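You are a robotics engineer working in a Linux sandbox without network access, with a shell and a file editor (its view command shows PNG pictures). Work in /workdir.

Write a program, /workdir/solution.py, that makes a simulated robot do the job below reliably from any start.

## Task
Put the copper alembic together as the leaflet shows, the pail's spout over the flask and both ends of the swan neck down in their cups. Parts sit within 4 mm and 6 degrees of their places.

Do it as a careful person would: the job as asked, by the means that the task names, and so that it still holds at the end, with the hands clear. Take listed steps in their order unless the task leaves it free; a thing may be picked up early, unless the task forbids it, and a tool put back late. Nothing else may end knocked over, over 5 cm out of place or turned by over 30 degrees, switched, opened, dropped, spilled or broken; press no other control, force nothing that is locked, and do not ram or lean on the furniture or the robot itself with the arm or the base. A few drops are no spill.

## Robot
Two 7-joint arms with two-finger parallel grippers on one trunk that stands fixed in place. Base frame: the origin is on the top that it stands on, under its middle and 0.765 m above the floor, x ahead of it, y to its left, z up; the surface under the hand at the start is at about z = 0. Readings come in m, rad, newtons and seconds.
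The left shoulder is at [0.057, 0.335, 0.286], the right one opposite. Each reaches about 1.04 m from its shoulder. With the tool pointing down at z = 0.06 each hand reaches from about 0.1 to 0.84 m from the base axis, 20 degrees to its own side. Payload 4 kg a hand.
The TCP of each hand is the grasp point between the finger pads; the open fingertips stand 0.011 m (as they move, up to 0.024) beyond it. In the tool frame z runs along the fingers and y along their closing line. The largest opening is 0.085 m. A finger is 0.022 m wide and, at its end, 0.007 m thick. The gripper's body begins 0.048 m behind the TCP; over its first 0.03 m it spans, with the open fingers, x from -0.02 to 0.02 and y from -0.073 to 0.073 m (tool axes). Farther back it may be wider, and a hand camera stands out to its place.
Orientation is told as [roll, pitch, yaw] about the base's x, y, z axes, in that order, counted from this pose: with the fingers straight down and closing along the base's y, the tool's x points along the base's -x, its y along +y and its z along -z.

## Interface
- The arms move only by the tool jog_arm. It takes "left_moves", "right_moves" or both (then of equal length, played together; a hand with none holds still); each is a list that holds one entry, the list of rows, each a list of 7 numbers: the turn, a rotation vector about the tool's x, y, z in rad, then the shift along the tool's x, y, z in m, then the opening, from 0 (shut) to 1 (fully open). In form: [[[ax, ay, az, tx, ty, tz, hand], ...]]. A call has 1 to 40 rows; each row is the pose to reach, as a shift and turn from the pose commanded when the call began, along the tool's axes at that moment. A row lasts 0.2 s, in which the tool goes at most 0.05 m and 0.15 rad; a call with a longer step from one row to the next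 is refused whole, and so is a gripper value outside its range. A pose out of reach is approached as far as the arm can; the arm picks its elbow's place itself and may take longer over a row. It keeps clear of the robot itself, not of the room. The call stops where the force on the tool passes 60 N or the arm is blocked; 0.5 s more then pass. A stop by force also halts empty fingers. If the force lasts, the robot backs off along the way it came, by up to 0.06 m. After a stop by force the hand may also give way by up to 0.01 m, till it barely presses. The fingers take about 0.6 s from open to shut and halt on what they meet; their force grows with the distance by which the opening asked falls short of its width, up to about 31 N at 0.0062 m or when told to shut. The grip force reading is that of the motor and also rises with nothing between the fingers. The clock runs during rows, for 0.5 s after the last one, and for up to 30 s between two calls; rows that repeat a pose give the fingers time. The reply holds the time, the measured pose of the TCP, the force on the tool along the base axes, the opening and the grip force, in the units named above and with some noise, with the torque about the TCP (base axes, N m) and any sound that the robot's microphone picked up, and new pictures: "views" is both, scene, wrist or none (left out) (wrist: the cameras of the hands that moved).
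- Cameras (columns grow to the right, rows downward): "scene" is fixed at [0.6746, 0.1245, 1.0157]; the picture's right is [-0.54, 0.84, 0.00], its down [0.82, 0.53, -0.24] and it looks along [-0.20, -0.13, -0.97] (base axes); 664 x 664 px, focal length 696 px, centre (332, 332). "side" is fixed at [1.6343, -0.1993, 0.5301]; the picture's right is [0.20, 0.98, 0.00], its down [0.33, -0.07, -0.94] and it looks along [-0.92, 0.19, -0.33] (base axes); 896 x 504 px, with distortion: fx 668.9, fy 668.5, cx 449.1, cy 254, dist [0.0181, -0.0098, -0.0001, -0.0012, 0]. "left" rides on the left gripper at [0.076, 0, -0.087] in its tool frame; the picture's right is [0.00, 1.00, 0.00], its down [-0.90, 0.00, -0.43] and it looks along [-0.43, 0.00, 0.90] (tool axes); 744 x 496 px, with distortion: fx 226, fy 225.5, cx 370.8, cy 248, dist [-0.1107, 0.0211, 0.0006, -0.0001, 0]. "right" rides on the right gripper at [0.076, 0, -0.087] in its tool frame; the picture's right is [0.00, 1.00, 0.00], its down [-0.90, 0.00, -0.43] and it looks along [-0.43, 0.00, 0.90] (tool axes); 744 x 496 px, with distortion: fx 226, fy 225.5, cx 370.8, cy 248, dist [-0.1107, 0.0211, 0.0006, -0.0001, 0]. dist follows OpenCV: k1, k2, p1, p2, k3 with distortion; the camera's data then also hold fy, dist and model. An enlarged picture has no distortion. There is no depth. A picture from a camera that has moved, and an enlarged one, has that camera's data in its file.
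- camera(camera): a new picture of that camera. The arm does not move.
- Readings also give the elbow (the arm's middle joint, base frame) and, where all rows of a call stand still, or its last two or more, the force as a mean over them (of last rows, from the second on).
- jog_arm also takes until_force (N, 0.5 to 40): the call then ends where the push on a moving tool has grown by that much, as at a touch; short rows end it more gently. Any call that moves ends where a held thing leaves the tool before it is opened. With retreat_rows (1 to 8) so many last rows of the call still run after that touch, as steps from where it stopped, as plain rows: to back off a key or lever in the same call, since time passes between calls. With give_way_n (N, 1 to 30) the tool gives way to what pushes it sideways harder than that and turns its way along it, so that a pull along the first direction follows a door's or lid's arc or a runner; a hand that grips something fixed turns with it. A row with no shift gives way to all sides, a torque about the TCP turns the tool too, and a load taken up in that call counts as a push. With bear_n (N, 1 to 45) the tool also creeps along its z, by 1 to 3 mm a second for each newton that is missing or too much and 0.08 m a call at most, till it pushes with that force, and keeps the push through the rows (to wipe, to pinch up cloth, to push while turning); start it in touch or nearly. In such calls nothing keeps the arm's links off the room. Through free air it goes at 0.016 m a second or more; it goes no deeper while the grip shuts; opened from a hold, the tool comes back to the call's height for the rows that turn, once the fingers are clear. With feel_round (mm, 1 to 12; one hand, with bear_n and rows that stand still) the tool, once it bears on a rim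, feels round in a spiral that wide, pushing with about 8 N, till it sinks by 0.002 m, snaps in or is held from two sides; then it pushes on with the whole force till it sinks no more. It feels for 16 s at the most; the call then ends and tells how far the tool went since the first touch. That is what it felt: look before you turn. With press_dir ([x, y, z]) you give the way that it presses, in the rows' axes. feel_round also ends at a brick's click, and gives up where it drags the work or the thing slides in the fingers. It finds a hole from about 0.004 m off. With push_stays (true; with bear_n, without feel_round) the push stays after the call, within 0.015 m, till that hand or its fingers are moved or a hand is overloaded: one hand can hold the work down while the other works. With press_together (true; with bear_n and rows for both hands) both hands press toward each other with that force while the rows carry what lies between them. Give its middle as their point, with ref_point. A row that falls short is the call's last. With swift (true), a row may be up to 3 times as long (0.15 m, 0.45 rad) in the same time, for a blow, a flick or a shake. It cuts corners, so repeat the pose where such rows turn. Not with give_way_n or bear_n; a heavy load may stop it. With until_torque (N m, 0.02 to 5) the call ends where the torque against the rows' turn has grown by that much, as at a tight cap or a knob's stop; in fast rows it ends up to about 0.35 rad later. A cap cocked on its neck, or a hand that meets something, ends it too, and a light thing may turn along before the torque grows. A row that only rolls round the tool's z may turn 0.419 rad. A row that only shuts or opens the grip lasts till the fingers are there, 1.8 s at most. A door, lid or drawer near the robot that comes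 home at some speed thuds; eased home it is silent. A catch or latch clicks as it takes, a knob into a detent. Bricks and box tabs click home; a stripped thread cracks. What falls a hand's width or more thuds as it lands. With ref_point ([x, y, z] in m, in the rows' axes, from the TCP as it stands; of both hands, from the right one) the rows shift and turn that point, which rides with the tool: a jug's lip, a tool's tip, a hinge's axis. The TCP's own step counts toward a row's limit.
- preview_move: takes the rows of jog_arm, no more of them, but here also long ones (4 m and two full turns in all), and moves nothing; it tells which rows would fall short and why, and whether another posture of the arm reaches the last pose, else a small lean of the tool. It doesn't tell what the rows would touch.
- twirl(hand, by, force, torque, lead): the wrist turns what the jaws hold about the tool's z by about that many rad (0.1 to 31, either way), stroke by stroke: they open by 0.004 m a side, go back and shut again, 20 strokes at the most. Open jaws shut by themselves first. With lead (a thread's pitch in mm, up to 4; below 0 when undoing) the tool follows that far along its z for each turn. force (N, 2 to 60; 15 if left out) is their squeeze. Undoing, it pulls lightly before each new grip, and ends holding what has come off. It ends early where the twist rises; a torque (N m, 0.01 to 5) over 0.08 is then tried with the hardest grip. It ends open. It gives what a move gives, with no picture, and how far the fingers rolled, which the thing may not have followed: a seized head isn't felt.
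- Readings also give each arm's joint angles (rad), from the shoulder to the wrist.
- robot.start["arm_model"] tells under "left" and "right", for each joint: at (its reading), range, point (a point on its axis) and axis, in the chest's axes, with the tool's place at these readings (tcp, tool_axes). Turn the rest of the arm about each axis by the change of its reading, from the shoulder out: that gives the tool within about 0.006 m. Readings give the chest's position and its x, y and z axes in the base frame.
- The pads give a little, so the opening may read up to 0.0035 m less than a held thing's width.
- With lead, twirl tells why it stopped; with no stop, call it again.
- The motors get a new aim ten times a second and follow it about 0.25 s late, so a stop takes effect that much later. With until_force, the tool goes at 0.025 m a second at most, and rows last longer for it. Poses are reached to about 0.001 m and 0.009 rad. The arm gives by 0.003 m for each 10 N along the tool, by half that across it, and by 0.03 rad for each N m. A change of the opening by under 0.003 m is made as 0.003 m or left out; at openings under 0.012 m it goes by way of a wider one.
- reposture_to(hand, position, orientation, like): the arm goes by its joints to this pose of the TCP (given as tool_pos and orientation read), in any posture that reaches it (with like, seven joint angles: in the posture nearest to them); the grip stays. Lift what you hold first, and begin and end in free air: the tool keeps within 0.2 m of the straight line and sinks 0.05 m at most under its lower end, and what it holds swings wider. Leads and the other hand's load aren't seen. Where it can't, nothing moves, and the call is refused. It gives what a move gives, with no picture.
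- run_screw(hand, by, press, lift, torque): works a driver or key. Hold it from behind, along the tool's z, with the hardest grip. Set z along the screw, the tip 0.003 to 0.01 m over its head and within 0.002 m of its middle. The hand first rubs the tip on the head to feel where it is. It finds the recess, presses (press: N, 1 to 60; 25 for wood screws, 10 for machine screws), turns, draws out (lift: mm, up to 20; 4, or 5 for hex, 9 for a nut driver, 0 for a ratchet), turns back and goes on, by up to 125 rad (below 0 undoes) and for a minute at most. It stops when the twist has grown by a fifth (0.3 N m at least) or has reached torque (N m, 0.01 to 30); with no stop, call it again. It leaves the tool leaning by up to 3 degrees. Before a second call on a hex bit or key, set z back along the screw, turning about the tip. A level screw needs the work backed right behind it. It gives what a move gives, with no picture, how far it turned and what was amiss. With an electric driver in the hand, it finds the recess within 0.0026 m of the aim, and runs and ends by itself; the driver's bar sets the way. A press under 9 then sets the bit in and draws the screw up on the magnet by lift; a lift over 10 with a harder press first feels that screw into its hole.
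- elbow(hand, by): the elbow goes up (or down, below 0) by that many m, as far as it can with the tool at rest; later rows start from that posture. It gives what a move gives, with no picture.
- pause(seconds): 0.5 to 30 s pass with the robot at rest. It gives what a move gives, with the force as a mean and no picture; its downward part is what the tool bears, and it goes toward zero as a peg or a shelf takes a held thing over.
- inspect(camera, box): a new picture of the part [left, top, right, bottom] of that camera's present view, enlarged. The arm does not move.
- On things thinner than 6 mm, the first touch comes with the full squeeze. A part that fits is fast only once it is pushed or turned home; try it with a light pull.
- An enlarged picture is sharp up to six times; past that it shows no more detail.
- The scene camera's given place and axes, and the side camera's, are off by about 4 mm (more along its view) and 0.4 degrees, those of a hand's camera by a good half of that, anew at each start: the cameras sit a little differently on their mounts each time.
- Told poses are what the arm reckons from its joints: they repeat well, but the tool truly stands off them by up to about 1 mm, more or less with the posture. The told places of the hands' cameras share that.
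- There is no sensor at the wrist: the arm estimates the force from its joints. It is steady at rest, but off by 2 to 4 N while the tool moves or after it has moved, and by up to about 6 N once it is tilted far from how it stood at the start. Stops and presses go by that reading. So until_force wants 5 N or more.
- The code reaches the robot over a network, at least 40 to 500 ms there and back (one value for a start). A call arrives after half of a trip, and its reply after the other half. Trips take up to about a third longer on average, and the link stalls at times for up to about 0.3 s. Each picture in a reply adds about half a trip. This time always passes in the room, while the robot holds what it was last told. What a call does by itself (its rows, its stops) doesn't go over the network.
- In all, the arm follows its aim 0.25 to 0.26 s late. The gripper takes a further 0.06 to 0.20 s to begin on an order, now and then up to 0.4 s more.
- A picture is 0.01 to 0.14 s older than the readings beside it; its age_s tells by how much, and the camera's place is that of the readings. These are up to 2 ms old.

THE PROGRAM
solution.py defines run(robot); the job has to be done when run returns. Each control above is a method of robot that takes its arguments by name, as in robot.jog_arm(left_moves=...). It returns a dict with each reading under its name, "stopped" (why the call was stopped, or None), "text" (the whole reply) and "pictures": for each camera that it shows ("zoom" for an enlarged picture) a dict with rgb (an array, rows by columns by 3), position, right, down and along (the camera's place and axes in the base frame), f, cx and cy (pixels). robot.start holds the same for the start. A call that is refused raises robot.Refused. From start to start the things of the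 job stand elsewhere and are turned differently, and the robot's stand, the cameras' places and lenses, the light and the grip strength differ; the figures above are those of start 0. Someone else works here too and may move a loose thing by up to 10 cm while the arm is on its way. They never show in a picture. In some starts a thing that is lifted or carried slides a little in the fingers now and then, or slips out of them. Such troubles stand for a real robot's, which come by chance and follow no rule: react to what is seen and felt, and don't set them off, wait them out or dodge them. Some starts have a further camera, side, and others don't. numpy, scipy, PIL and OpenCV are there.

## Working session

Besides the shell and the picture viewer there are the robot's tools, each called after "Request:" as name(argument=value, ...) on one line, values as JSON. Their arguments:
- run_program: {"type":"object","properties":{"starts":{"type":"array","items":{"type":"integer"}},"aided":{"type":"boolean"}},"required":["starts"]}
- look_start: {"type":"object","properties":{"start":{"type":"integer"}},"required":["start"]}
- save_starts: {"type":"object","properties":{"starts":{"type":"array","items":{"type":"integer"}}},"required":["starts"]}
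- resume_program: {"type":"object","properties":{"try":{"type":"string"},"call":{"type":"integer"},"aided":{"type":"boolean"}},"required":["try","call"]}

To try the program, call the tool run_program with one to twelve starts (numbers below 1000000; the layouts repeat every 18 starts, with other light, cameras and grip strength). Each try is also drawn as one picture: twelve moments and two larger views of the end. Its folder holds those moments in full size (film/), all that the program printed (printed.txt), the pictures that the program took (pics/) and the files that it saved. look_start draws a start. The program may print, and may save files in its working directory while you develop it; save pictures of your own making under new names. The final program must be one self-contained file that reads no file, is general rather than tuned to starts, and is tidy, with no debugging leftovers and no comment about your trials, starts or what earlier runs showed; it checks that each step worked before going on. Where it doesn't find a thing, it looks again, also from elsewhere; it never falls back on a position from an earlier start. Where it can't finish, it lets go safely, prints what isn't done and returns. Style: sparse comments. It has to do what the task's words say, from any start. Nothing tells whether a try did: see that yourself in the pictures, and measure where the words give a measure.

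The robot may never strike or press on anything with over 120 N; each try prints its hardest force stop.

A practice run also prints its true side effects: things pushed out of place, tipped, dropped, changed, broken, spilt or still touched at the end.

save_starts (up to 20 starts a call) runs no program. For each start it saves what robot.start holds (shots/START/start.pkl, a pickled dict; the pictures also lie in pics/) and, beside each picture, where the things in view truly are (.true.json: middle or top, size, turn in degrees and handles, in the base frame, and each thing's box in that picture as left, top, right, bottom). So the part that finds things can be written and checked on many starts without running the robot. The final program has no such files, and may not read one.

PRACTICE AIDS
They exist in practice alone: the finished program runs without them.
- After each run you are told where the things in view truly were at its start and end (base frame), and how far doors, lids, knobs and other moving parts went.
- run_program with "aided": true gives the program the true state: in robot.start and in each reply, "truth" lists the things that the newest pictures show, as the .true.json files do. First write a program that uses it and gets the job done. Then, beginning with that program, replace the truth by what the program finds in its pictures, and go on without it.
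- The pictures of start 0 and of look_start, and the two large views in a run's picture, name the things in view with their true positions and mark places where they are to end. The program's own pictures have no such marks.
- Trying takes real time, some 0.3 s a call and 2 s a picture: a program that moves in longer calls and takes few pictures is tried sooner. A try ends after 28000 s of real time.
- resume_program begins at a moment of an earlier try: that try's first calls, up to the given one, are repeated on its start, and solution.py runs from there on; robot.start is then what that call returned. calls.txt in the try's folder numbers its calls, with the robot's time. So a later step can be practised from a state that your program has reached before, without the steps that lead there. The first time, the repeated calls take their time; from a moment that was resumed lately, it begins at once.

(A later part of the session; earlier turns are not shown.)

```bash
cd /workdir && ls && ls src dev && wc -l src/*.py dev/*.py && cat build.sh && cat src/00_head.py src/10_shapes.py
```

```text
build.sh
dev
pics
runs
shots
solution.py
src
start0
view
dev:
aid.py
ba.py
cam9.npy
collect.py
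exp_base.py
f1.py
f10.py
f2.py
f3.py
f4.py
f5.py
f6.py
f7.py
f8.py
f9.py
g1.py
grid.py
lib.py
mont.py
opt.py
sheet.py
t1.py
t2.py
t3.py
t4.py
t5.py
tab.py
tail.py
v1.py
v2.py
v3.py

src:
00_head.py
10_shapes.py
20_parts.py
30_fit.py
40_arm.py
50_room.py
60_find.py
80_job.py
   77 src/00_head.py
  143 src/10_shapes.py
  100 src/20_parts.py
  151 src/30_fit.py
  182 src/40_arm.py
   89 src/50_room.py
  117 src/60_find.py
  226 src/80_job.py
   37 dev/aid.py
   45 dev/ba.py
   26 dev/collect.py
   60 dev/exp_base.py
   26 dev/f1.py
   18 dev/f10.py
   11 dev/f2.py
   24 dev/f3.py
   31 dev/f4.py
   18 dev/f5.py
   24 dev/f6.py
    6 dev/f7.py
    6 dev/f8.py
    6 dev/f9.py
   22 dev/g1.py
   30 dev/grid.py
   33 dev/lib.py
   19 dev/mont.py
   36 dev/opt.py
   11 dev/sheet.py
   11 dev/t1.py
   11 dev/t2.py
   17 dev/t3.py
   15 dev/t4.py
   19 dev/t5.py
    9 dev/tab.py
   94 dev/tail.py
    5 dev/v1.py
    4 dev/v2.py
    7 dev/v3.py
 1766 total
#!/bin/bash
cd /workdir; cat src/*.py > solution.py; for f in "$@"; do cat dev/$f.py >> solution.py; done; python -c "import ast;ast.parse(open('/workdir/solution.py').read())"
"""Builds the table alembic from its ten parts, in the order of the leaflet.

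The parts are found and measured by laying models of their outlines over the pictures.
Grips and ways are chosen with a model of the hand and of what stands around it.
"""
from dataclasses import dataclass
from functools import cache, cached_property

import cv2
import numpy as np
from scipy import ndimage
from scipy.spatial.transform import Rotation

MM = 0.001
UP = np.array([0.0, 0.0, 1.0])


def unit(v):
    return v / np.maximum(np.linalg.norm(v, axis=-1, keepdims=True), 1e-12)


def wrap(angle):
    return (angle + np.pi) % (2 * np.pi) - np.pi


def turn(vector):
    return Rotation.from_rotvec(vector).as_matrix()


def turn_of(matrix):
    return Rotation.from_matrix(matrix).as_rotvec()


def bearing(angle):
    return np.array([np.cos(angle), np.sin(angle), 0.0])


class Pose:
    def __init__(self, p=(0, 0, 0), R=None):
        self.p = np.array(p, float)
        self.R = np.eye(3) if R is None else R

    def __matmul__(self, other):
        return Pose(self.out(other.p), self.R @ other.R)

    def inv(self):
        return Pose(-self.p @ self.R, self.R.T)

    def out(self, points):
        return np.asarray(points) @ self.R.T + self.p

    def into(self, points):
        return (np.asarray(points) - self.p) @ self.R

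    def moved(self, shift):
        return Pose(self.p + shift, self.R)

    def spun(self, angle):
        return Pose(self.p, self.R @ turn(angle * UP))

    def toward(self, other, share):
        return Pose(self.p + share * (other.p - self.p), turn(share * turn_of(other.R @ self.R.T)) @ self.R)

    @property
    def yaw(self):
        return np.arctan2(self.R[1, 0], self.R[0, 0])

    @property
    def lean(self):
        return np.arccos(np.clip(self.R[2, 2], -1, 1))


def apart(a, b):
    """The distance and the angle between two poses."""
    return np.array([np.linalg.norm(a.p - b.p), np.arccos(np.clip((np.sum(a.R * b.R) - 1) / 2, -1, 1))])


# ---------------------------------------------------------------- shapes

class Turned:
    """A solid of revolution. Its profile (radius, height in mm) runs counter-clockwise."""
    CELL, MARGIN = 0.2 * MM, 4 * MM

    def __init__(self, profile, creases=(), at=0.0, clear=False):
        self.profile = np.array(profile, float) * MM
        self.at = np.array([at * MM, 0, 0])
        self.clear = clear
        self.crease = np.array([corner in creases for corner in profile])
        self.side = np.roll(self.profile, -1, 0) - self.profile
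        self.normal = unit(self.side[:, ::-1] * [1, -1])
        self.corner = np.array([0, self.profile[:, 1].min() - self.MARGIN])
        cells = (self.profile - self.corner) / self.CELL
        size = (cells.max(0) + self.MARGIN / self.CELL).astype(int)
        mask = np.zeros(size[::-1], np.uint8)
        cv2.fillPoly(mask, [np.round(cells * 16).astype(np.int32)], 1, shift=4)
        self.deep = ndimage.distance_transform_edt(mask) * self.CELL > 0.5 * MM

    def edges(self, eye, spacing):
        eye = eye - self.at
        points, tangents = [np.zeros((0, 3))], [np.zeros((0, 3))]
        for k, (r, z) in enumerate(self.profile):
            if r > 0:
                angle = np.linspace(0, 2 * np.pi, max(16, int(2 * np.pi * r / spacing)), False)
                radial = np.stack([np.cos(angle), np.sin(angle), 0 * angle], 1)
                facing = [n[0] * (radial @ eye - r) + n[1] * (eye[2] - z) > 0
                          for n in self.normal[[k - 1, k]]]
                keep = (facing[0] | facing[1]) if self.crease[k] else (facing[0] ^ facing[1])
                points.append((radial * r + z * UP)[keep])
                tangents.append(np.cross(UP, radial)[keep])
            n, length = self.normal[k], np.linalg.norm(self.side[k])
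            if n[0] > 0.05 and length > spacing:
                cosine = (r - n[1] * (eye[2] - z) / n[0]) / max(np.hypot(*eye[:2]), 1e-6)
                if abs(cosine) < 1:
                    count = int(length / spacing)
                    line = self.profile[k] + np.outer((np.arange(count) + 0.5) / count, self.side[k])
                    for sign in (-1, 1):
                        frame = np.array([bearing(np.arctan2(eye[1], eye[0]) + sign * np.arccos(cosine)), UP])
                        points.append(line @ frame)
                        tangents.append(np.tile(self.side[k] / length @ frame, (count, 1)))
        return np.vstack(points) + self.at, np.vstack(tangents)

    def hides(self, points, eye):
        if self.clear:
            return np.zeros(len(points), bool)
        start, way = points - self.at, unit(eye - points)
        low, high = self.profile.min(0), self.profile.max(0)
        middle, radius = UP * (low[1] + high[1]) / 2, np.hypot(high[0], (high[1] - low[1]) / 2)
        nearest = np.sum((middle - start) * way, 1)
        near = np.linalg.norm(start + nearest[:, None] * way - middle, axis=1) < radius
        steps = nearest[near, None] + np.arange(-radius, radius, 0.9 * MM)
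        ray = start[near, None] + steps[..., None] * way[near, None]
        column = np.minimum(np.hypot(ray[..., 0], ray[..., 1]) / self.CELL, self.deep.shape[1] - 1)
        row = np.clip((ray[..., 2] - self.corner[1]) / self.CELL, 0, self.deep.shape[0] - 1)
        ahead = (steps > 0) & (steps < np.linalg.norm(eye - points[near], axis=1)[:, None])
        near[near] = (self.deep[np.rint(row).astype(int), np.rint(column).astype(int)] & ahead).any(1)
        return near

    def skin(self, spacing):
        rings = []
        for corner, side in zip(self.profile, self.side):
            for share in np.linspace(0, 1, int(np.linalg.norm(side) / spacing) + 1, False):
                r, z = corner + share * side
                angle = np.linspace(0, 2 * np.pi, int(2 * np.pi * r / spacing) + 1, False)
                rings.append(np.stack([r * np.cos(angle), r * np.sin(angle), z + 0 * angle], 1))
        return np.vstack(rings) + self.at


class Tube:
    """A round tube along a path (x, y, z in mm)."""

    def __init__(self, path, radius):
        path = np.array(path, float) * MM
        run = np.r_[0, np.cumsum(np.linalg.norm(np.diff(path, axis=0), axis=1))]
        stations = np.arange(0, run[-1], MM)
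        self.core = np.stack([np.interp(stations, run, path[:, k]) for k in range(3)], 1)
        self.tangent = unit(np.gradient(self.core, axis=0))
        self.radius = radius * MM

    def edges(self, eye, spacing):
        every = max(1, int(round(spacing / MM)))
        core, tangent = self.core[::every], self.tangent[::every]
        across = np.cross(tangent, unit(eye - core))
        keep = np.linalg.norm(across, axis=1) > 0.25
        core, tangent, across = core[keep], tangent[keep], unit(across[keep]) * self.radius
        return np.vstack([core + across, core - across]), np.vstack([tangent, tangent])

    def hides(self, points, eye):
        way, core = unit(eye - points), self.core[::2]
        along = way @ core.T - np.sum(way * points, 1)[:, None]
        apart = np.sum(points ** 2, 1)[:, None] + np.sum(core ** 2, 1) - 2 * points @ core.T
        return ((apart - along ** 2 < (0.85 * self.radius) ** 2) & (along > self.radius)).any(1)

    def skin(self, spacing):
        every = max(1, int(spacing / MM))
        return (self.core[::every, None] + unit(np.indices((3, 3, 3)).reshape(3, -1).T - 1.0) * self.radius).reshape(-1, 3)


class Block:
    """A box, given by its middle and half sizes in mm."""

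    def __init__(self, middle, half, turned=(0, 0, 0)):
        self.pose = Pose(np.array(middle) * MM, turn(turned))
        self.half = np.array(half) * MM

    def edges(self, eye, spacing):
        eye = self.pose.into(eye)
        points, tangents = [np.zeros((0, 3))], [np.zeros((0, 3))]
        for a, b, c in ((0, 1, 2), (1, 2, 0), (2, 0, 1)):
            line = np.arange(spacing / 2 - self.half[a], self.half[a], spacing)
            for sb, sc in ((1, 1), (1, -1), (-1, 1), (-1, -1)):
                if (sb * eye[b] > self.half[b]) != (sc * eye[c] > self.half[c]):
                    edge = np.zeros((len(line), 3))
                    edge[:, a], edge[:, b], edge[:, c] = line, sb * self.half[b], sc * self.half[c]
                    points.append(edge)
                    tangents.append(np.tile(np.eye(3)[a], (len(line), 1)))
        return self.pose.out(np.vstack(points)), np.vstack(tangents) @ self.pose.R.T

    def hides(self, points, eye):
        start = self.pose.into(points)
        way = self.pose.into(eye) - start + 1e-12
        half = self.half - 0.4 * MM
        a, b = (-half - start) / way, (half - start) / way
        return np.maximum(np.minimum(a, b).max(1), 0) < np.minimum(np.maximum(a, b).min(1), 1)

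    def skin(self, spacing):
        lines = [np.linspace(-h, h, int(2 * h / spacing) + 2) for h in self.half]
        grid = np.stack(np.meshgrid(*lines), -1).reshape(-1, 3)
        return self.pose.out(grid[(np.abs(grid) > self.half - 1e-9).any(1)])


def hidden(points, eye, things):
    """Which of the points the things, pairs of pieces and pose, hide from the eye."""
    result = np.zeros(len(points), bool)
    for pieces, pose in things:
        local, local_eye = pose.into(points), pose.into(eye)
        for piece in pieces:
            result[~result] = piece.hides(local[~result], local_eye)
    return result
```

```bash
cd /workdir && cat src/20_parts.py src/30_fit.py
```

```text
def cup(top):
    return [(10, top - 0.5), (9.6, top), (7.5, top), (5.3, top - 2.2), (5.3, top - 12), (0, top - 12)]


def ring(inner, outer, low, high, at=0.0):
    profile = [(inner, low), (outer, low), (outer, high), (inner + 1.1, high), (inner, high - 1.1)]
    return Turned(profile, profile[2:], at)


def ferrule(at, tip):
    profile = [(0, 0), (2.8, 0), (4.5, 3), (4.5, 10), (7.5, 10), (7.5, 19), (0, 19)]
    return Turned([(r, z + tip) for r, z in profile], [(7.5, 19 + tip)], at)


def post(at, top):
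    return Turned([(0, -4), (10.3, -4), (10.3, top), (0, top)], [(10.3, top)], at)


def helix(radius, low, high, turns):
    angle = np.linspace(0, 2 * np.pi * turns, 200)
    return list(zip(radius * np.cos(angle), radius * np.sin(angle), np.linspace(low, high, 200)))


INNER_RING, OUTER_RING = ring(20.7, 23.9, 18, 21.6, -68), ring(38.7, 43, 18, 22, -68)
SMALL_RING = ring(18.6, 21.9, 18, 21.8, 102)
DISH = Turned([(0, 88), (34, 88), (34, 98), (30.6, 98), (29.5, 97), (29.5, 92), (0, 92)], [(34, 98), (30.6, 98)], 44)
SPOUT = Tube([(29, 0, 14), (52, 0, 12.4), (55.5, 0, 11.2), (58, 0, 8), (58, 0, 4)], 2.6)
BARS = [Block((*(36 * bearing(a)[:2]), 26.5), (2, 4, 17.5), a * UP) for a in np.radians(range(0, 360, 60))]
HELIX = Tube(helix(23, 2.5, 57, 5), 2.5)
LEAD = Tube([(23, 0, 57), (17, 11, 60.3), (5.2, 6.8, 62.2), (0, 0, 67), (0, 0, 84)], 2.5)
TRAY = [Block((side * 117, 0, 6.3), (2.4, 149.4, 6.3)) for side in (1, -1)] + [
    Block((0, side * 147, 6.3), (119.4, 2.4, 6.3)) for side in (1, -1)] + [Block((0, 0, 4), (116, 146, 4))]

SHAPES = dict(
    stand=[INNER_RING, OUTER_RING, SMALL_RING, DISH, Block((0, 0, 9), (130, 60, 9))],
    burner=[Turned([(0, 0), (18.5, 0), (20, 2), (20, 20), (16, 25), (7, 27), (7, 32), (2.8, 32), (2.8, 39), (0, 39)],
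                   [(7, 32), (2.8, 39)])],
    brazier=[Turned([(35, 0), (37, 0), (38, 1), (38, 9), (35, 9)]),
             Turned([(34, 44), (38, 44), (38, 58), (35.7, 58), (34, 56.4)]), *BARS],
    boiler=[Turned([(0, 0), (30.5, 0), (33.5, 3), (33.5, 8), (39, 8), (45, 20), (47.5, 33), (46.3, 46), (39, 60),
                    (28, 68), (28, 88), (26.8, 88), (25.5, 86), (25.5, 66), (20, 66), (20, 10), (0, 10)],
                   [(28, 88), (26.8, 88), (20, 66)])],
    sieve=[Turned([(0, 0), (23.5, 0), (24.1, 0.6), (24.1, 3), (6, 3), (6, 27.8), (4.8, 29), (0, 29)], [(4.8, 29)])],
    column=[Turned([(0, 0), (23, 0), (25, 2), (25, 10), (29, 10), (29, 14), (28, 15), (28, 56), (29, 60), (26.8, 60),
                    (25.4, 57.5), (25.4, 44), (0, 44)], [(29, 60), (26.8, 60)])],
    helmet=[Turned([(0, 0), (23, 0), (25, 2), (25, 10), (28, 10), (28, 12.5), (26.5, 14), (29.5, 20), (30, 28),
                    (27, 38), (18.5, 46), (10.5, 51), (9, 55), (10, 55)] + cup(68), cup(68)[2:4])],
    flask=[Turned([(0, 0), (16, 0), (18, 2), (18, 28), (15, 37), (8, 44), (8, 54), (9.5, 56), (7, 56), (7, 50), (0, 50)],
                  [(9.5, 56), (7, 56)])],
    pail=[Turned([(0, 0), (27.5, 0), (29, 1.5), (29, 72), (30, 75), (27.4, 75), (26.4, 72), (26.4, 3), (0, 3)],
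                 [(30, 75), (27.4, 75)]), SPOUT],
    coil=[Turned([(0, 84), (8, 84), (10, 87)] + cup(105), cup(105)[2:4]), HELIX, LEAD],
    neck=[ferrule(-56, 64), ferrule(56, 0),
          Tube([(x, 0, z) for x, z in [(-56, 83), (-56, 97), (-54.6, 101.8), (-52, 107.5), (-45, 113.3), (-33, 118.5),
                                       (-27, 119.6), (-21, 118.8), (38, 94.1), (42.7, 91.2), (46.6, 85.8), (54.7, 67),
                                       (56, 61), (56, 19)]], 5)],
    rack=[post(-56, 74), post(56, 10)],
    tray=TRAY,
    second_tray=TRAY,
    leaflet=[Block((0, -19, 132.5), (211, 0.6, 152), (-0.511, 0, 0))])

# The logarithms of red to green, of blue to green and of green.
COPPER, BRASS, FELT = (0.52, -0.37, 4.7), (0.31, -0.62, 4.95), (0.08, -0.05, 5.25)
TINTS = dict(stand=(0.33, -0.21, 4.6), tray=FELT, second_tray=FELT, leaflet=(0.1, -0.06, 5.25), boiler=COPPER,
             pail=COPPER, column=(0.53, -0.12, 4.45), helmet=COPPER, brazier=(0.13, -0.04, 4.45), sieve=BRASS,
             burner=BRASS, flask=(0.08, 0.11, 5.0), coil=COPPER, neck=COPPER)


@dataclass
class Part:
    """How a part is held and where it belongs. Lengths are in mm, heights over its foot."""
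    base: str             # what it rests on
    seat: tuple           # its place in the frame of that
    socket: list          # the pieces of the base that receive it
    depth: float          # how far it sinks in
    width: float          # across the grip
    grip: float           # height of the middle of the grip
    floor: float          # the fingers stay above this
    mark: list = None     # the pieces that show how it is turned
    ways: int = 24        # in how many ways round it can be seated


PARTS = dict(
    burner=Part("stand", (-68, 0, 18), [INNER_RING, OUTER_RING], 4, 40, 16, 8),
    brazier=Part("stand", (-68, 0, 18), [OUTER_RING], 4, 76, 47, 30, BARS, 6),
    boiler=Part("brazier", (0, 0, 49), SHAPES["brazier"][:2], 9, 56, 78, 69),
    sieve=Part("boiler", (0, 0, 66), SHAPES["boiler"], 22, 12, 24, 8),
    column=Part("boiler", (0, 0, 78), SHAPES["boiler"], 10, 57, 45, 20),
    helmet=Part("column", (0, 0, 50), SHAPES["column"], 10, 20, 61, 52),
    flask=Part("stand", (102, 0, 18), [SMALL_RING], 4, 36, 21, 9),
    pail=Part("stand", (44, 0, 92), [DISH], 6, 59, 61, 30, [SPOUT], 1),
    coil=Part("pail", (0, 0, 3), SHAPES["pail"][:1], 72, 20, 96, 80, [LEAD], 1),
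    neck=Part("coil", (-56, 0, 95), SHAPES["coil"][:1], 10, 10, 106, 90, SHAPES["neck"], 1))


@cache
def skin(name, spacing):
    return np.vstack([piece.skin(spacing) for piece in SHAPES[name]])


# ---------------------------------------------------------------- measuring in pictures

class View:
    """A picture with its camera, and the things that may stand in its way."""

    def __init__(self, picture, camera=None, screens=()):
        axes = np.stack([picture["right"], picture["down"], picture["along"]], 1)
        self.camera = camera or Pose(picture["position"], Rotation.from_matrix(axes).as_matrix())
        self.focal = np.array([picture["f"], picture.get("fy", picture["f"])])
        self.centre = np.array([picture["cx"], picture["cy"]]) - 0.5
        self.dist = picture.get("dist", np.zeros(5))
        self.rgb = picture["rgb"]
        self.size = np.array(self.rgb.shape[1::-1])
        self.screens = list(screens)
        self.softened = {}

    def project(self, points):
        local = self.camera.into(points)
        flat = local[..., :2] / np.maximum(local[..., 2:], 1e-3)
        square = np.minimum(np.sum(flat ** 2, -1, keepdims=True), 9)
        return flat * (1 + self.dist[0] * square + self.dist[1] * square ** 2) * self.focal + self.centre

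    def shows(self, pixels, margin=2):
        return np.all((pixels > margin) & (pixels < self.size - 1 - margin), -1)

    def scale(self, point):
        """Pixels to the metre around a point."""
        return self.focal[0] / max(self.camera.into(point)[2], 0.02)

    def sample(self, pixels, blur=0.7):
        blur = max(0.7, round(blur * 2) / 2)
        if blur not in self.softened:
            self.softened[blur] = cv2.GaussianBlur(np.sqrt(self.rgb.astype(np.float32) + 20) * 22, (0, 0), blur)
        return cv2.remap(self.softened[blur], pixels.astype(np.float32), None, cv2.INTER_LINEAR,
                         borderMode=cv2.BORDER_REPLICATE)


def outline(view, pieces, pose, spacing, whole=None):
    """The visible edge points of a thing, in its own frame, and their normals in the picture."""
    eye = pose.into(view.camera.p)
    points, tangents = (np.vstack(x) for x in zip(*(piece.edges(eye, spacing) for piece in pieces)))
    total = len(points)
    keep = view.shows(view.project(pose.out(points)), 4)
    keep[keep] = ~hidden(pose.out(points[keep]), view.camera.p, [(whole or pieces, pose)])
    total -= np.sum(view.shows(view.project(pose.out(points)), 4) & ~keep)
    keep[keep] = ~hidden(pose.out(points[keep]), view.camera.p, view.screens)
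    points, tangents = points[keep], tangents[keep]
    along = view.project(pose.out(points + tangents * 0.1 * MM)) - view.project(pose.out(points))
    return points, unit(along[:, ::-1] * [1, -1]), len(points) / max(total, 1)


def slopes(view, pixels, normals, reach, blur):
    """How sharply the colour changes along each normal, at whole pixels within the reach."""
    steps = np.arange(-reach - 1, reach + 2)
    colours = view.sample(pixels[:, None] + steps[:, None] * normals[:, None], blur)
    return np.linalg.norm(colours[:, 2:] - colours[:, :-2], axis=2) / 2


def agreement(view, pixels, normals, blur):
    """From 1 where an edge runs along the outline to -1 where one crosses it."""
    across, along = (np.linalg.norm(view.sample(pixels + way, blur) - view.sample(pixels - way, blur), axis=2)
                     for way in (normals, normals[:, ::-1] * [1, -1]))
    return (across - along) / (across + along + 16 / blur)


@dataclass
class Fit:
    pose: Pose
    match: float = 0.0   # share of the visible outline that lies on an edge
    seen: float = 0.0    # share of the outline that is in view
    agreement: float = 0.0


def slide(view, pieces, pose, reach, axes=None):
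    """Tries the thing at shifts within the reach, level unless axes are given; gives the best."""
    points, normals, _ = outline(view, pieces, pose, 2 * MM)
    if len(points) < 12:
        return pose
    points = pose.out(points)
    axes = np.eye(3)[:2] if axes is None else np.array(axes)
    scale = view.scale(points.mean(0))
    step = max(reach / 14, 0.7 / scale, 0.3 * MM)
    line = np.arange(-np.ceil(reach / step), np.ceil(reach / step) + 1) * step
    shifts = np.stack(np.meshgrid(*[line] * len(axes)), -1).reshape(-1, len(axes))
    shifts = shifts[np.linalg.norm(shifts, axis=1) <= reach + step / 2] @ axes
    score = agreement(view, view.project(points + shifts[:, None]), normals, max(0.7, 0.5 * step * scale))
    return pose.moved(shifts[np.argmax(score.mean(1))])


def swivel(views, marks, pieces, pose, angles):
    """Turns a standing thing by that one of the angles at which its marks lie best on the edges."""
    def merit(pose):
        total = 0.0
        for view in views:
            points, normals, _ = outline(view, marks, pose, 2 * MM, pieces)
            if len(points):
                blur = max(0.7, 0.8 * MM * view.scale(pose.p))
                total += np.sum(agreement(view, view.project(pose.out(points))[None], normals, blur) - 0.1)
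        return total

    return max((pose.spun(angle) for angle in angles), key=merit)


def refine(views, pieces, pose, freedom, windows=(1.5, 1.0, 0.6, 0.45), pivot=(0, 0, 0), axes=np.eye(3)):
    """Pulls the outline onto the edges. Freedom: how far it may shift (m) and turn (rad), by axis."""
    origin, freedom = pose, np.maximum(freedom, 1e-6)
    offset = np.zeros(6)

    def placed(offset):
        R = turn(axes @ offset[3:]) @ origin.R
        return Pose(origin.out(pivot) + axes @ offset[:3] - R @ pivot, R)

    for window in windows:
        rows, misses, weights, hits, seen, runs = [], [], [], [], [], []
        for view in views:
            scale = view.scale(pose.out(pivot))
            points, normals, share = outline(view, pieces, pose, max(MM, 3 / scale))
            seen.append(share)
            if len(points) < 12:
                continue
            pixels = view.project(pose.out(points))
            reach = int(max(2.0, window * MM * scale)) + 1
            slope = slopes(view, pixels, normals, reach, max(0.7, 0.12 * MM * scale))
            steps = np.arange(1 - reach, reach)
            peaks = (slope[:, 1:-1] >= slope[:, :-2]) & (slope[:, 1:-1] > slope[:, 2:])
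            merit = peaks * np.sqrt(slope[:, 1:-1]) * np.exp(-(steps / reach) ** 2)
            best = merit.argmax(1)
            a, b, c = (slope[np.arange(len(best)), best + k] for k in range(3))
            miss = steps[best] + np.clip(0.5 * (a - c) / np.minimum(a - 2 * b + c, -1e-6), -0.5, 0.5)
            strength = (merit.max(1) > 0) * b ** 2 / (b ** 2 + 16)
            rates = [np.sum((view.project(placed(offset + d).out(points)) - pixels) * normals, 1) / 1e-5
                     for d in np.eye(6) * 1e-5]
            tolerance = max(0.8, 0.3 * MM * scale)
            rows.append(np.stack(rates, 1) / tolerance)
            misses.append(miss / tolerance)
            weights.append(strength)
            hits.append((strength > 0.25) & (np.abs(miss) < tolerance))
            runs.append(agreement(view, pixels[None], normals, max(0.7, 0.2 * MM * scale))[0])
        if not rows:
            return Fit(pose)
        rows, misses, weights = np.vstack(rows), np.concatenate(misses), np.concatenate(weights)
        change = np.zeros(6)
        for softness in (3 * window, 2 * window, 1.5 * window, 1.5 * window):
            weight = 0.2 * weights / (1 + ((misses - rows @ change) / softness) ** 2) ** 2
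            change = np.linalg.solve((rows.T * weight) @ rows + np.diag(freedom ** -2),
                                     (rows.T * weight) @ misses - offset / freedom ** 2)
        offset = offset + change
        pose = placed(offset)
    return Fit(pose, float(np.concatenate(hits).mean()), max(seen), float(np.concatenate(runs).mean()))
```

```bash
cd /workdir && cat src/40_arm.py src/50_room.py src/60_find.py
```

```text
# ---------------------------------------------------------------- the arms

OPEN = 0.085
TOLD_ZERO = np.diag([-1.0, 1.0, -1.0])
FINGERS_DOWN = np.diag([1.0, -1.0, -1.0])
UPPER_ARM, FOREARM, WRIST = 0.4208, 0.3143, 0.3097


class Trouble(Exception):
    """A step did not work out."""


def attitude(heading, tilt=0.0):
    """Fingers down and the camera toward the heading; the tilt swings the fingertips that way."""
    return turn(heading * UP) @ turn([0, -tilt, 0]) @ FINGERS_DOWN


def fingertip(width):
    """How far the fingertips stand beyond the TCP at this opening."""
    return np.sqrt(0.0575 ** 2 - (width / 2 - 0.0057) ** 2) - 0.0328


def fingers(width):
    def link(side, start, end, broad, thick):
        (y, z), (dy, dz) = np.add(start, end) / 2, np.subtract(end, start)
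        return Block((0, side * y, z), (broad, thick, np.hypot(dy, dz) / 2), (-side * np.arctan2(dy, dz), 0, 0))

    half, tip = width / 2 / MM, fingertip(width) / MM
    return [Block((0, 0, -87), (19, 37, 25))] + [link(side, *shape) for side in (1, -1) for shape in (
        ((half + 3.4, tip - 38), (half + 3.4, tip), 11, 3.4),
        ((half + 10, tip - 40), (half + 9, tip - 8), 7.5, 3),
        ((half + 2, tip - 45), (half + 26, tip - 51), 13.5, 6),
        ((13, -77), (half + 8, tip - 46), 19.5, 6),
        ((58 + 0.12 * half, -68 - 0.53 * half), (half + 25, tip - 46), 13.5, 6.5))]


HAND_BODY = np.vstack([piece.skin(14 * MM) for piece in (
    Turned([(0, -200), (45, -200), (40, -150), (38, -100), (0, -100)]), Block((70, 0, -114), (33, 15, 21)),
    Block((-47, 0, -117), (13, 16, 22)), Block((55, 0, -185), (25, 45, 15)))])


def hand_points(width):
    pieces = fingers(width)
    return np.vstack([HAND_BODY] + [piece.skin(7 * MM if piece.half[1] < 4 * MM else 14 * MM) for piece in pieces])


def pad_edges(width):
    """The edges of the finger pads that the hand's own camera sees."""
    lines = np.array([[(11, 1.75, -36), (11, 1.75, -8)], [(11, 6.8, -36), (11, 6.8, -8)],
                      [(-11, 0.2, -36), (-11, 0.2, -8)], [(11, 2.3, -37.9), (11, 6.4, -37.9)],
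                      [(-4, 0.25, 0), (4, 0.25, 0)], [(9, 1.7, -0.6), (9, 5.8, -0.6)]])
    lines = lines + np.array([0, width / 2, fingertip(width)]) / MM
    return [Tube(line * [1, side, 1], 0) for line in lines for side in (1, -1)]


class Arm:
    def __init__(self, robot, side):
        self.robot, self.side = robot, side
        self.sign = 1 if side == "left" else -1
        self.shoulder = np.array([0.06, 0.33 * self.sign, 0.286])
        self.rest = Pose((0.26, 0.31 * self.sign, 0.37), attitude(0))
        self.opening = OPEN
        self.read(robot.start)
        self.aim = self.pose
        self.whole = robot.start["pictures"][side]
        self.lens = self.pose.inv() @ View(self.whole).camera

    def read(self, reply):
        def told(name):
            return np.array(reply[f"{self.side}_{name}"])

        self.pose = Pose(told("tool_pos"), Rotation.from_euler("xyz", told("orientation")).as_matrix() @ TOLD_ZERO)
        self.width, self.force = float(told("gripper_width")), told("wrist_force")
        self.joints = told("joint angles")

    def posture(self, pose):
        """The joint angles with the elbow up and the middle line of the links; None if out of easy reach."""
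        wrist = pose.p - WRIST * pose.R[:, 2]
        x, y, z = wrist - self.shoulder
        span, out, azimuth = np.linalg.norm([x, y, z]), np.hypot(x, y), np.arctan2(y, x)
        if not (0.27 < span < 0.728 and out > 0.12 and x > -0.1 and wrist[2] < 0.77):
            return None
        bend = np.arccos((span ** 2 - UPPER_ARM ** 2 - FOREARM ** 2) / (2 * UPPER_ARM * FOREARM))
        droop = np.arctan2(out, z) - np.arctan2(FOREARM * np.sin(bend), UPPER_ARM + FOREARM * np.cos(bend))
        along = bearing(azimuth) * np.sin(droop + bend) + UP * np.cos(droop + bend)
        across = bearing(azimuth + np.pi / 2)
        m = np.array([np.cross(across, along), across, along]) @ pose.R
        joints = np.array([-azimuth, droop, 0, bend, np.arctan2(m[1, 2], m[0, 2]), np.arccos(m[2, 2]),
                           np.arctan2(-m[2, 1], m[2, 0])]) * [self.sign, 1, 1, 1, self.sign, 1, self.sign]
        if not (0.25 < joints[5] < 1.95 and abs(joints[4]) < 2.0 and abs(joints[6]) < 2.7):
            return None
        return joints, np.vstack([np.linspace(wrist - FOREARM * along, wrist, 9),
                                  np.linspace(wrist, pose.p - 0.2 * pose.R[:, 2], 4)])

    def line(self, start, goal, shares):
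        """Poses between two others; the hand turns the way round that its wrist allows."""
        ends = []
        for pose in (start, goal):
            swing = unit(np.cross(-UP, pose.R[:, 2])) * np.arccos(np.clip(-pose.R[2, 2], -1, 1))
            outward = np.arctan2(*(pose.p - self.shoulder)[1::-1])
            heading = outward + wrap(Pose(R=turn(-swing) @ pose.R).yaw - outward)
            ends.append(np.r_[pose.p, turn(-heading * UP) @ swing, heading])
        return [Pose(x[:3], turn(x[6] * UP) @ turn(x[3:6]) @ FINGERS_DOWN)
                for x in ends[0] + np.outer(shares, ends[1] - ends[0])]

    def jog(self, poses, **stops):
        """Goes through the poses, one to a row. Tells whether it got to the end."""
        for first in range(0, len(poses), 40):
            chunk = poses[first:first + 40]
            rows = [[float(x) for x in (*turn_of(step.R), *step.p, self.opening / OPEN)]
                    for step in (self.aim.inv() @ pose for pose in chunk)]
            reply = self.robot.jog_arm(**{f"{self.side}_moves": [rows]}, views="none", **stops)
            self.read(reply)
            self.aim = chunk[-1]
            if reply["stopped"] or "out of reach" in reply["text"] or max(apart(self.pose, self.aim) / [5 * MM, 0.05]) > 1:
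                self.aim = self.pose
                return False
        return True

    def paced(self, poses, step):
        """Rows along a chain of poses, easing in and out."""
        times = np.cumsum([0] + [max(apart(a, b) / [step, 0.12]) + 1e-6 for a, b in zip(poses, poses[1:])])
        share = np.linspace(0, 1, int(1.5 * times[-1]) + 3)[1:]
        places = np.interp((3 - 2 * share) * share ** 2 * times[-1], times, np.arange(len(poses))) - 1e-9
        return [poses[int(at)].toward(poses[int(at) + 1], at % 1) for at in places]

    def go(self, *goals, step=0.03, **stops):
        """Straight to each goal in turn."""
        legs = zip((self.aim, *goals), goals)
        return self.jog([row for a, b in legs for row in self.paced(self.line(a, b, np.linspace(0, 1, 9)), step)], **stops)

    def grip(self, opening):
        self.opening = min(opening, OPEN)
        self.jog([self.aim] * 3)

    def straighten(self):
        """Brings the elbow back up, where the plans expect it."""
        posture = self.posture(self.aim)
        if posture is None or np.abs(posture[0] - self.joints).max() < 0.35:
            return
        try:
            self.read(self.robot.reposture_to(
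                hand=self.side, position=self.aim.p.tolist(), like=posture[0].tolist(),
                orientation=Rotation.from_matrix(self.aim.R @ TOLD_ZERO).as_euler("xyz").tolist()))
            self.aim = self.pose
        except self.robot.Refused:
            pass

    def unwind(self):
        """From any start to the rest pose: up, in toward the shoulder, and the camera to the outside."""
        start = self.pose
        high = np.r_[start.p[:2], max(start.p[2], self.rest.p[2] - 0.02)]
        for goal in (high, self.rest.p):
            self.jog(self.paced([self.aim, Pose(goal, self.aim.R)], 0.03))
        twist = -self.sign * self.joints[6]
        self.jog([self.aim @ Pose(R=turn(twist * share * UP)) for share in np.linspace(0, 1, 16)[1:]])
        self.go(self.rest)
        self.straighten()

    def view(self, points, screens=()):
        """An enlarged picture from the hand's camera that takes in the points."""
        camera = self.pose @ self.lens
        whole = View(self.whole, camera)
        pixels = np.clip(whole.project(points), 0, whole.size)
        middle = (pixels.min(0) + pixels.max(0)) / 2
        half = np.maximum(np.ptp(pixels, axis=0) / 2 + 8, whole.size / 12)
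        box = np.clip([middle - half, middle + half], 0, whole.size).astype(int).ravel().tolist()
        picture = self.robot.inspect(camera=self.side, box=box)["pictures"]["zoom"]
        return View(picture, camera, [(fingers(self.width), self.pose), *screens])

    def calibrate(self):
        """Finds how the camera really sits on the hand, from where it sees the finger pads."""
        edges = pad_edges(self.width)
        view = self.view(self.pose.out(np.vstack([edge.core for edge in edges]) * [2, 1.2, 1]))
        view.screens, view.camera = [], self.lens
        pose = slide(view, edges, Pose(), 7 * MM, np.eye(3))
        fit = refine([view], edges, pose, [3 * MM] * 3 + [0.004] * 3, (0.8, 0.6, 0.4))
        if fit.match > 0.5:
            self.lens = fit.pose.inv() @ self.lens
        return fit


# ---------------------------------------------------------------- room to move

class Room:
    """What stands on the table, as heights within growing distances of each spot."""
    CORNER, CELL, CELLS = np.array([-0.1, -0.8]), 2 * MM, np.array([620, 800])
    RINGS = np.array([0, 2, 4, 6, 10, 14, 20, 28, 38, 50, 66, 90]) * MM
    LINK = 0.05
    BUNCH = [0.17, 0.26, 0.45, 0.52], [0.09, 0.16, 0.15, 0.0]

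    def __init__(self, things, flowers):
        self.flowers = flowers
        layer = np.zeros(self.CELLS, np.float32)
        for name, pose in things.items():
            points = pose.out(skin(name, 1.8 * MM))
            np.maximum.at(layer, self.cells(points), points[:, 2])
        layers = []
        for growth in np.rint(np.diff(self.RINGS) / self.CELL).astype(int):
            layer = cv2.dilate(layer, cv2.getStructuringElement(cv2.MORPH_ELLIPSE, (2 * growth + 1,) * 2))
            layers.append(layer)
        self.heights = np.dstack(layers)

    def cells(self, points):
        return tuple(np.clip((points[:, :2] - self.CORNER) / self.CELL, 0, self.CELLS - 1).astype(int).T)

    def clearance(self, points):
        over = np.maximum(points[:, 2:] - self.heights[self.cells(points)], 0)
        return np.hypot(self.RINGS[:-1] + MM, over).min(1)

    def taken(self, points):
        """The share of a thing's ground that others stand on."""
        return np.mean(self.heights[(*self.cells(points), 0)] > points[:, 2].min() + 7 * MM)

    def off_flowers(self, points):
        if self.flowers is None:
            return np.ones(len(points))
        aside = np.linalg.norm(points[:, :2] - self.flowers, axis=1) - np.interp(points[:, 2], *self.BUNCH)
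        return np.maximum(aside, points[:, 2] - self.BUNCH[0][-1])

    def strain(self, arm, pose, body):
        """How hard a pose is on the arm and how little room it leaves around the points that ride on the tool."""
        posture = arm.posture(pose)
        if posture is None:
            return np.inf
        points, (joints, links) = pose.out(body), posture
        wanted = 4 * MM + 0.1 * np.linalg.norm(body, axis=1)
        room = np.r_[np.minimum(self.clearance(points) / wanted, self.off_flowers(points) / 0.03),
                     (np.minimum(self.clearance(links), self.off_flowers(links)) - self.LINK) / 0.03]
        if room.min() < 0.2:
            return np.inf
        lack = np.maximum(1 - room, 0) ** 2
        return 4 * lack.max() + 0.3 * lack.sum() + 0.04 * joints[6] ** 2 + 0.03 / joints[3] ** 2

    def lift(self, points, margin):
        """How far the points have to rise to keep the margin."""
        layer = np.searchsorted(self.RINGS[1:], margin - 1e-6)
        return max(0.0, (self.heights[(*self.cells(points), layer)] + margin - points[:, 2]).max())

    def way(self, arm, goal, body):
        """Legs of poses to the goal: straight up, across like a string drawn over all that is there, and down."""
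        length, angle = apart(arm.aim, goal)
        shares = np.linspace(0, 1, int(max(length / 0.012, angle / 0.06)) + 3)
        aside = unit(np.cross(UP, goal.p - arm.aim.p)) * np.sin(np.pi * shares)[:, None]
        line = arm.line(arm.aim, goal, shares)
        for margin, gap in ((0.02, 0.02), (0.01, 0.0)):
            for bow in (0, 0.05, -0.05, 0.1, -0.1, 0.17, -0.17, 0.25, -0.25):
                poses = [pose.moved(bow * shift) for pose, shift in zip(line, aside)]
                lifts = taut([max(self.lift(pose.out(body), margin),
                                  self.lift(pose.out(np.outer([-0.24, -0.28, -WRIST], UP)), margin + 0.046))
                              for pose in poses])
                poses = [pose.moved(lift * UP) for pose, lift in zip(poses, lifts)]
                if all(self.passes(arm, pose, body, gap) for pose in poses[1:]):
                    return [arm.aim, poses[0]], poses, [poses[-1], goal]
        raise Trouble(f"the {arm.side} arm has no clear way")

    def passes(self, arm, pose, body, gap):
        posture = arm.posture(pose)
        return (posture is not None and self.off_flowers(pose.out(body)).min() > gap
                and min(self.off_flowers(posture[1]).min(), self.clearance(posture[1]).min()) > self.LINK + gap / 2)


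def taut(heights):
    """The line of a string drawn over evenly spaced heights."""
    held = [0]
    while held[-1] < len(heights) - 1:
        ahead = np.array(heights[held[-1] + 1:]) - heights[held[-1]]
        held.append(held[-1] + 1 + int(np.argmax(ahead / np.arange(1, len(ahead) + 1))))
    return np.interp(np.arange(len(heights)), held, np.array(heights)[held])


# ---------------------------------------------------------------- searching the table

class Relief:
    """The edges in several pictures, laid into level planes. They agree at the height of the rim that made them."""

    def __init__(self, views, low, high, cell):
        self.views, self.cell = views, cell
        self.grid = np.dstack(np.meshgrid(*(np.arange(a, b, cell) for a, b in zip(low, high)), [0.0], indexing="ij"))
        self.layers = {}

    def layer(self, level):
        """The direction of the edges, as complex numbers of twice their angle."""
        if level not in self.layers:
            total, count = np.zeros((*self.grid.shape[:2], 2), np.float32), 0.7
            for view in self.views:
                spots = self.grid + 2 * level * self.cell * UP
                coarse = view.shows(view.project(spots[::8, ::8]), -30)
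                if not coarse.any():
                    continue
                part = tuple(slice(max(8 * at.min() - 8, 0), 8 * at.max() + 8) for at in np.nonzero(coarse))
                pixels = view.project(spots[part])
                colours = view.sample(pixels, 0.4 * self.cell * view.scale(view.camera.out(0.42 * UP)))
                dx, dy = (cv2.Scharr(colours, -1, *order, scale=1 / 32) for order in ((0, 1), (1, 0)))
                xx, yy, xy = (np.einsum("ijk,ijk->ij", a, b) for a, b in ((dx, dx), (dy, dy), (dx, dy)))
                shown = np.zeros(total.shape[:2], np.float32)
                shown[part] = view.shows(pixels)
                total[part] += np.dstack([yy - xx, -2 * xy]) * (shown[part] / (xx + yy + 120))[..., None]
                count = count + shown
            self.layers[level] = (total / np.atleast_3d(count)).astype(np.float32)
        return self.layers[level]

    def candidates(self, pieces, stances, count):
        """The likeliest places of a thing, each in the best of the stances, with their scores."""
        size = np.array(self.grid.shape[:2])
        best, choice = np.full(size, -1.0, np.float32), np.zeros(size, int)
        edges = rims(pieces, stances[0].R)
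        for index, stance in enumerate(stances):
            points, tangents = edges @ stances[0].R @ stance.R.T
            cells = np.rint((points + stance.p) / self.cell / [1, 1, 2]).astype(int)
            score = np.zeros(size, np.float32)
            for (*shift, level), way in zip(cells, tangents @ [1, 1j, 0]):
                here = tuple(slice(max(-s, 0), n - max(s, 0)) for s, n in zip(shift, size))
                there = tuple(slice(max(s, 0), n + min(s, 0)) for s, n in zip(shift, size))
                score[here] += cv2.transform(self.layer(level)[there], np.array([[(way ** 2).real, (way ** 2).imag]]))
            score /= len(points)
            choice[score > best] = index
            best = np.maximum(best, score)
        peaks = np.argwhere(best == ndimage.maximum_filter(best, 13))
        peaks = peaks[np.argsort(-best[tuple(peaks.T)])[:count]]
        return [(float(best[i, j]), stances[choice[i, j]].moved(self.grid[i, j])) for i, j in peaks]


def rims(pieces, R, count=120):
    """Level edges of a thing that show from above and around it, with their tangents."""
    found = []
    for angle in np.radians([45, 135, 225, 315]):
        eye = (0.18 * bearing(angle) + 0.42 * UP) @ R
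        points, tangents = (np.vstack(x) for x in zip(*(piece.edges(eye, 3 * MM) for piece in pieces)))
        keep = np.abs(tangents @ R[2]) < 0.7
        keep[keep] = ~hidden(points[keep], eye, [(pieces, Pose())])
        found.append(np.stack([points, tangents])[:, keep] @ R.T)
    found = np.hstack(found)
    return found[:, np.random.default_rng(0).permutation(found.shape[1])[:count]]


def find_flowers(views):
    """Where the leaves in the pictures agree, or None."""
    grid = np.dstack(np.meshgrid(np.arange(0.2, 1.1, 0.01), np.arange(-0.8, 0.8, 0.01), [0.0], indexing="ij"))
    score = np.ones((6, *grid.shape[:2]))
    for view in views:
        red, green, blue = cv2.split(cv2.GaussianBlur(view.rgb.astype(np.float32), (0, 0), 1))
        leaves = cv2.GaussianBlur(np.float32((green > 1.06 * red + 2) & (green > 0.95 * blue)), (0, 0), 4)
        score *= [cv2.remap(leaves, np.float32(view.project(grid + z * UP)), None, cv2.INTER_LINEAR)
                  for z in np.linspace(0.2, 0.3, 6)]
    score = ndimage.gaussian_filter(score.mean(0), 3)
    weight = np.maximum(score - score.max() / 2, 0)
    return np.tensordot(weight, grid, 2)[:2] / weight.sum() if score.max() > 0.03 else None


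def likeness(views, name, pose):
    """From 0 to 1, how well the colour at a place suits the thing."""
    points = skin(name, 5 * MM)
    points = pose.out(points[np.random.default_rng(0).permutation(len(points))[:150]])
    colours = np.vstack([view.rgb[tuple(pixels[view.shows(pixels)].astype(int).T[::-1])]
                         for view, pixels in ((view, view.project(points)) for view in views)])
    red, green, blue = np.median(np.log(colours + 20.0), 0)
    return np.exp(-np.sum((np.subtract((red - green, blue - green, green), TINTS[name]) / [0.3, 0.25, 0.8]) ** 2))


def body_of(name):
    """The pieces of a thing that look the same however it is turned, or all of them."""
    return [piece for piece in SHAPES[name] if piece not in (SPOUT, LEAD, *BARS)]


class Lead:
    """A place where a thing may stand."""

    def __init__(self, name, pose, score, views):
        self.name, self.pose, self.score = name, pose, score
        self.points = pose.out(skin(name, 8 * MM))
        self.views = [view for view in views if view.shows(view.project(self.points[::5])).mean() > 0.5]
        self.tint = likeness(self.views, name, pose) if self.views else 0.0

    @cached_property
    def merit(self):
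        """Fits the thing in each picture by itself, and weighs the evidence."""
        pieces, start = body_of(self.name), self.pose
        size = max(1.0, np.ptp(self.points, axis=0).max() / 0.1)
        freedom = [2 * MM * size] * 2 + [0, 0, 0, 0.05 * (size > 1)]
        fits = [refine([view], pieces, slide(view, pieces, start, 6 * MM * size), freedom, (2 * size, size, 1))
                for view in self.views]
        weights = np.array([fit.seen for fit in fits]) + 1e-6
        evidence = np.array([fit.match + fit.agreement for fit in fits])
        trust = weights * np.maximum(evidence, 0.01) ** 4
        self.pose = Pose(np.average([fit.pose.p for fit in fits], 0, trust), start.R)
        self.pose = Pose(self.pose.p, turn(np.average([turn_of(fit.pose.R @ start.R.T) for fit in fits], 0, trust)) @ start.R)
        return (self.score + np.average(evidence, 0, weights)) * self.tint ** 0.25
```

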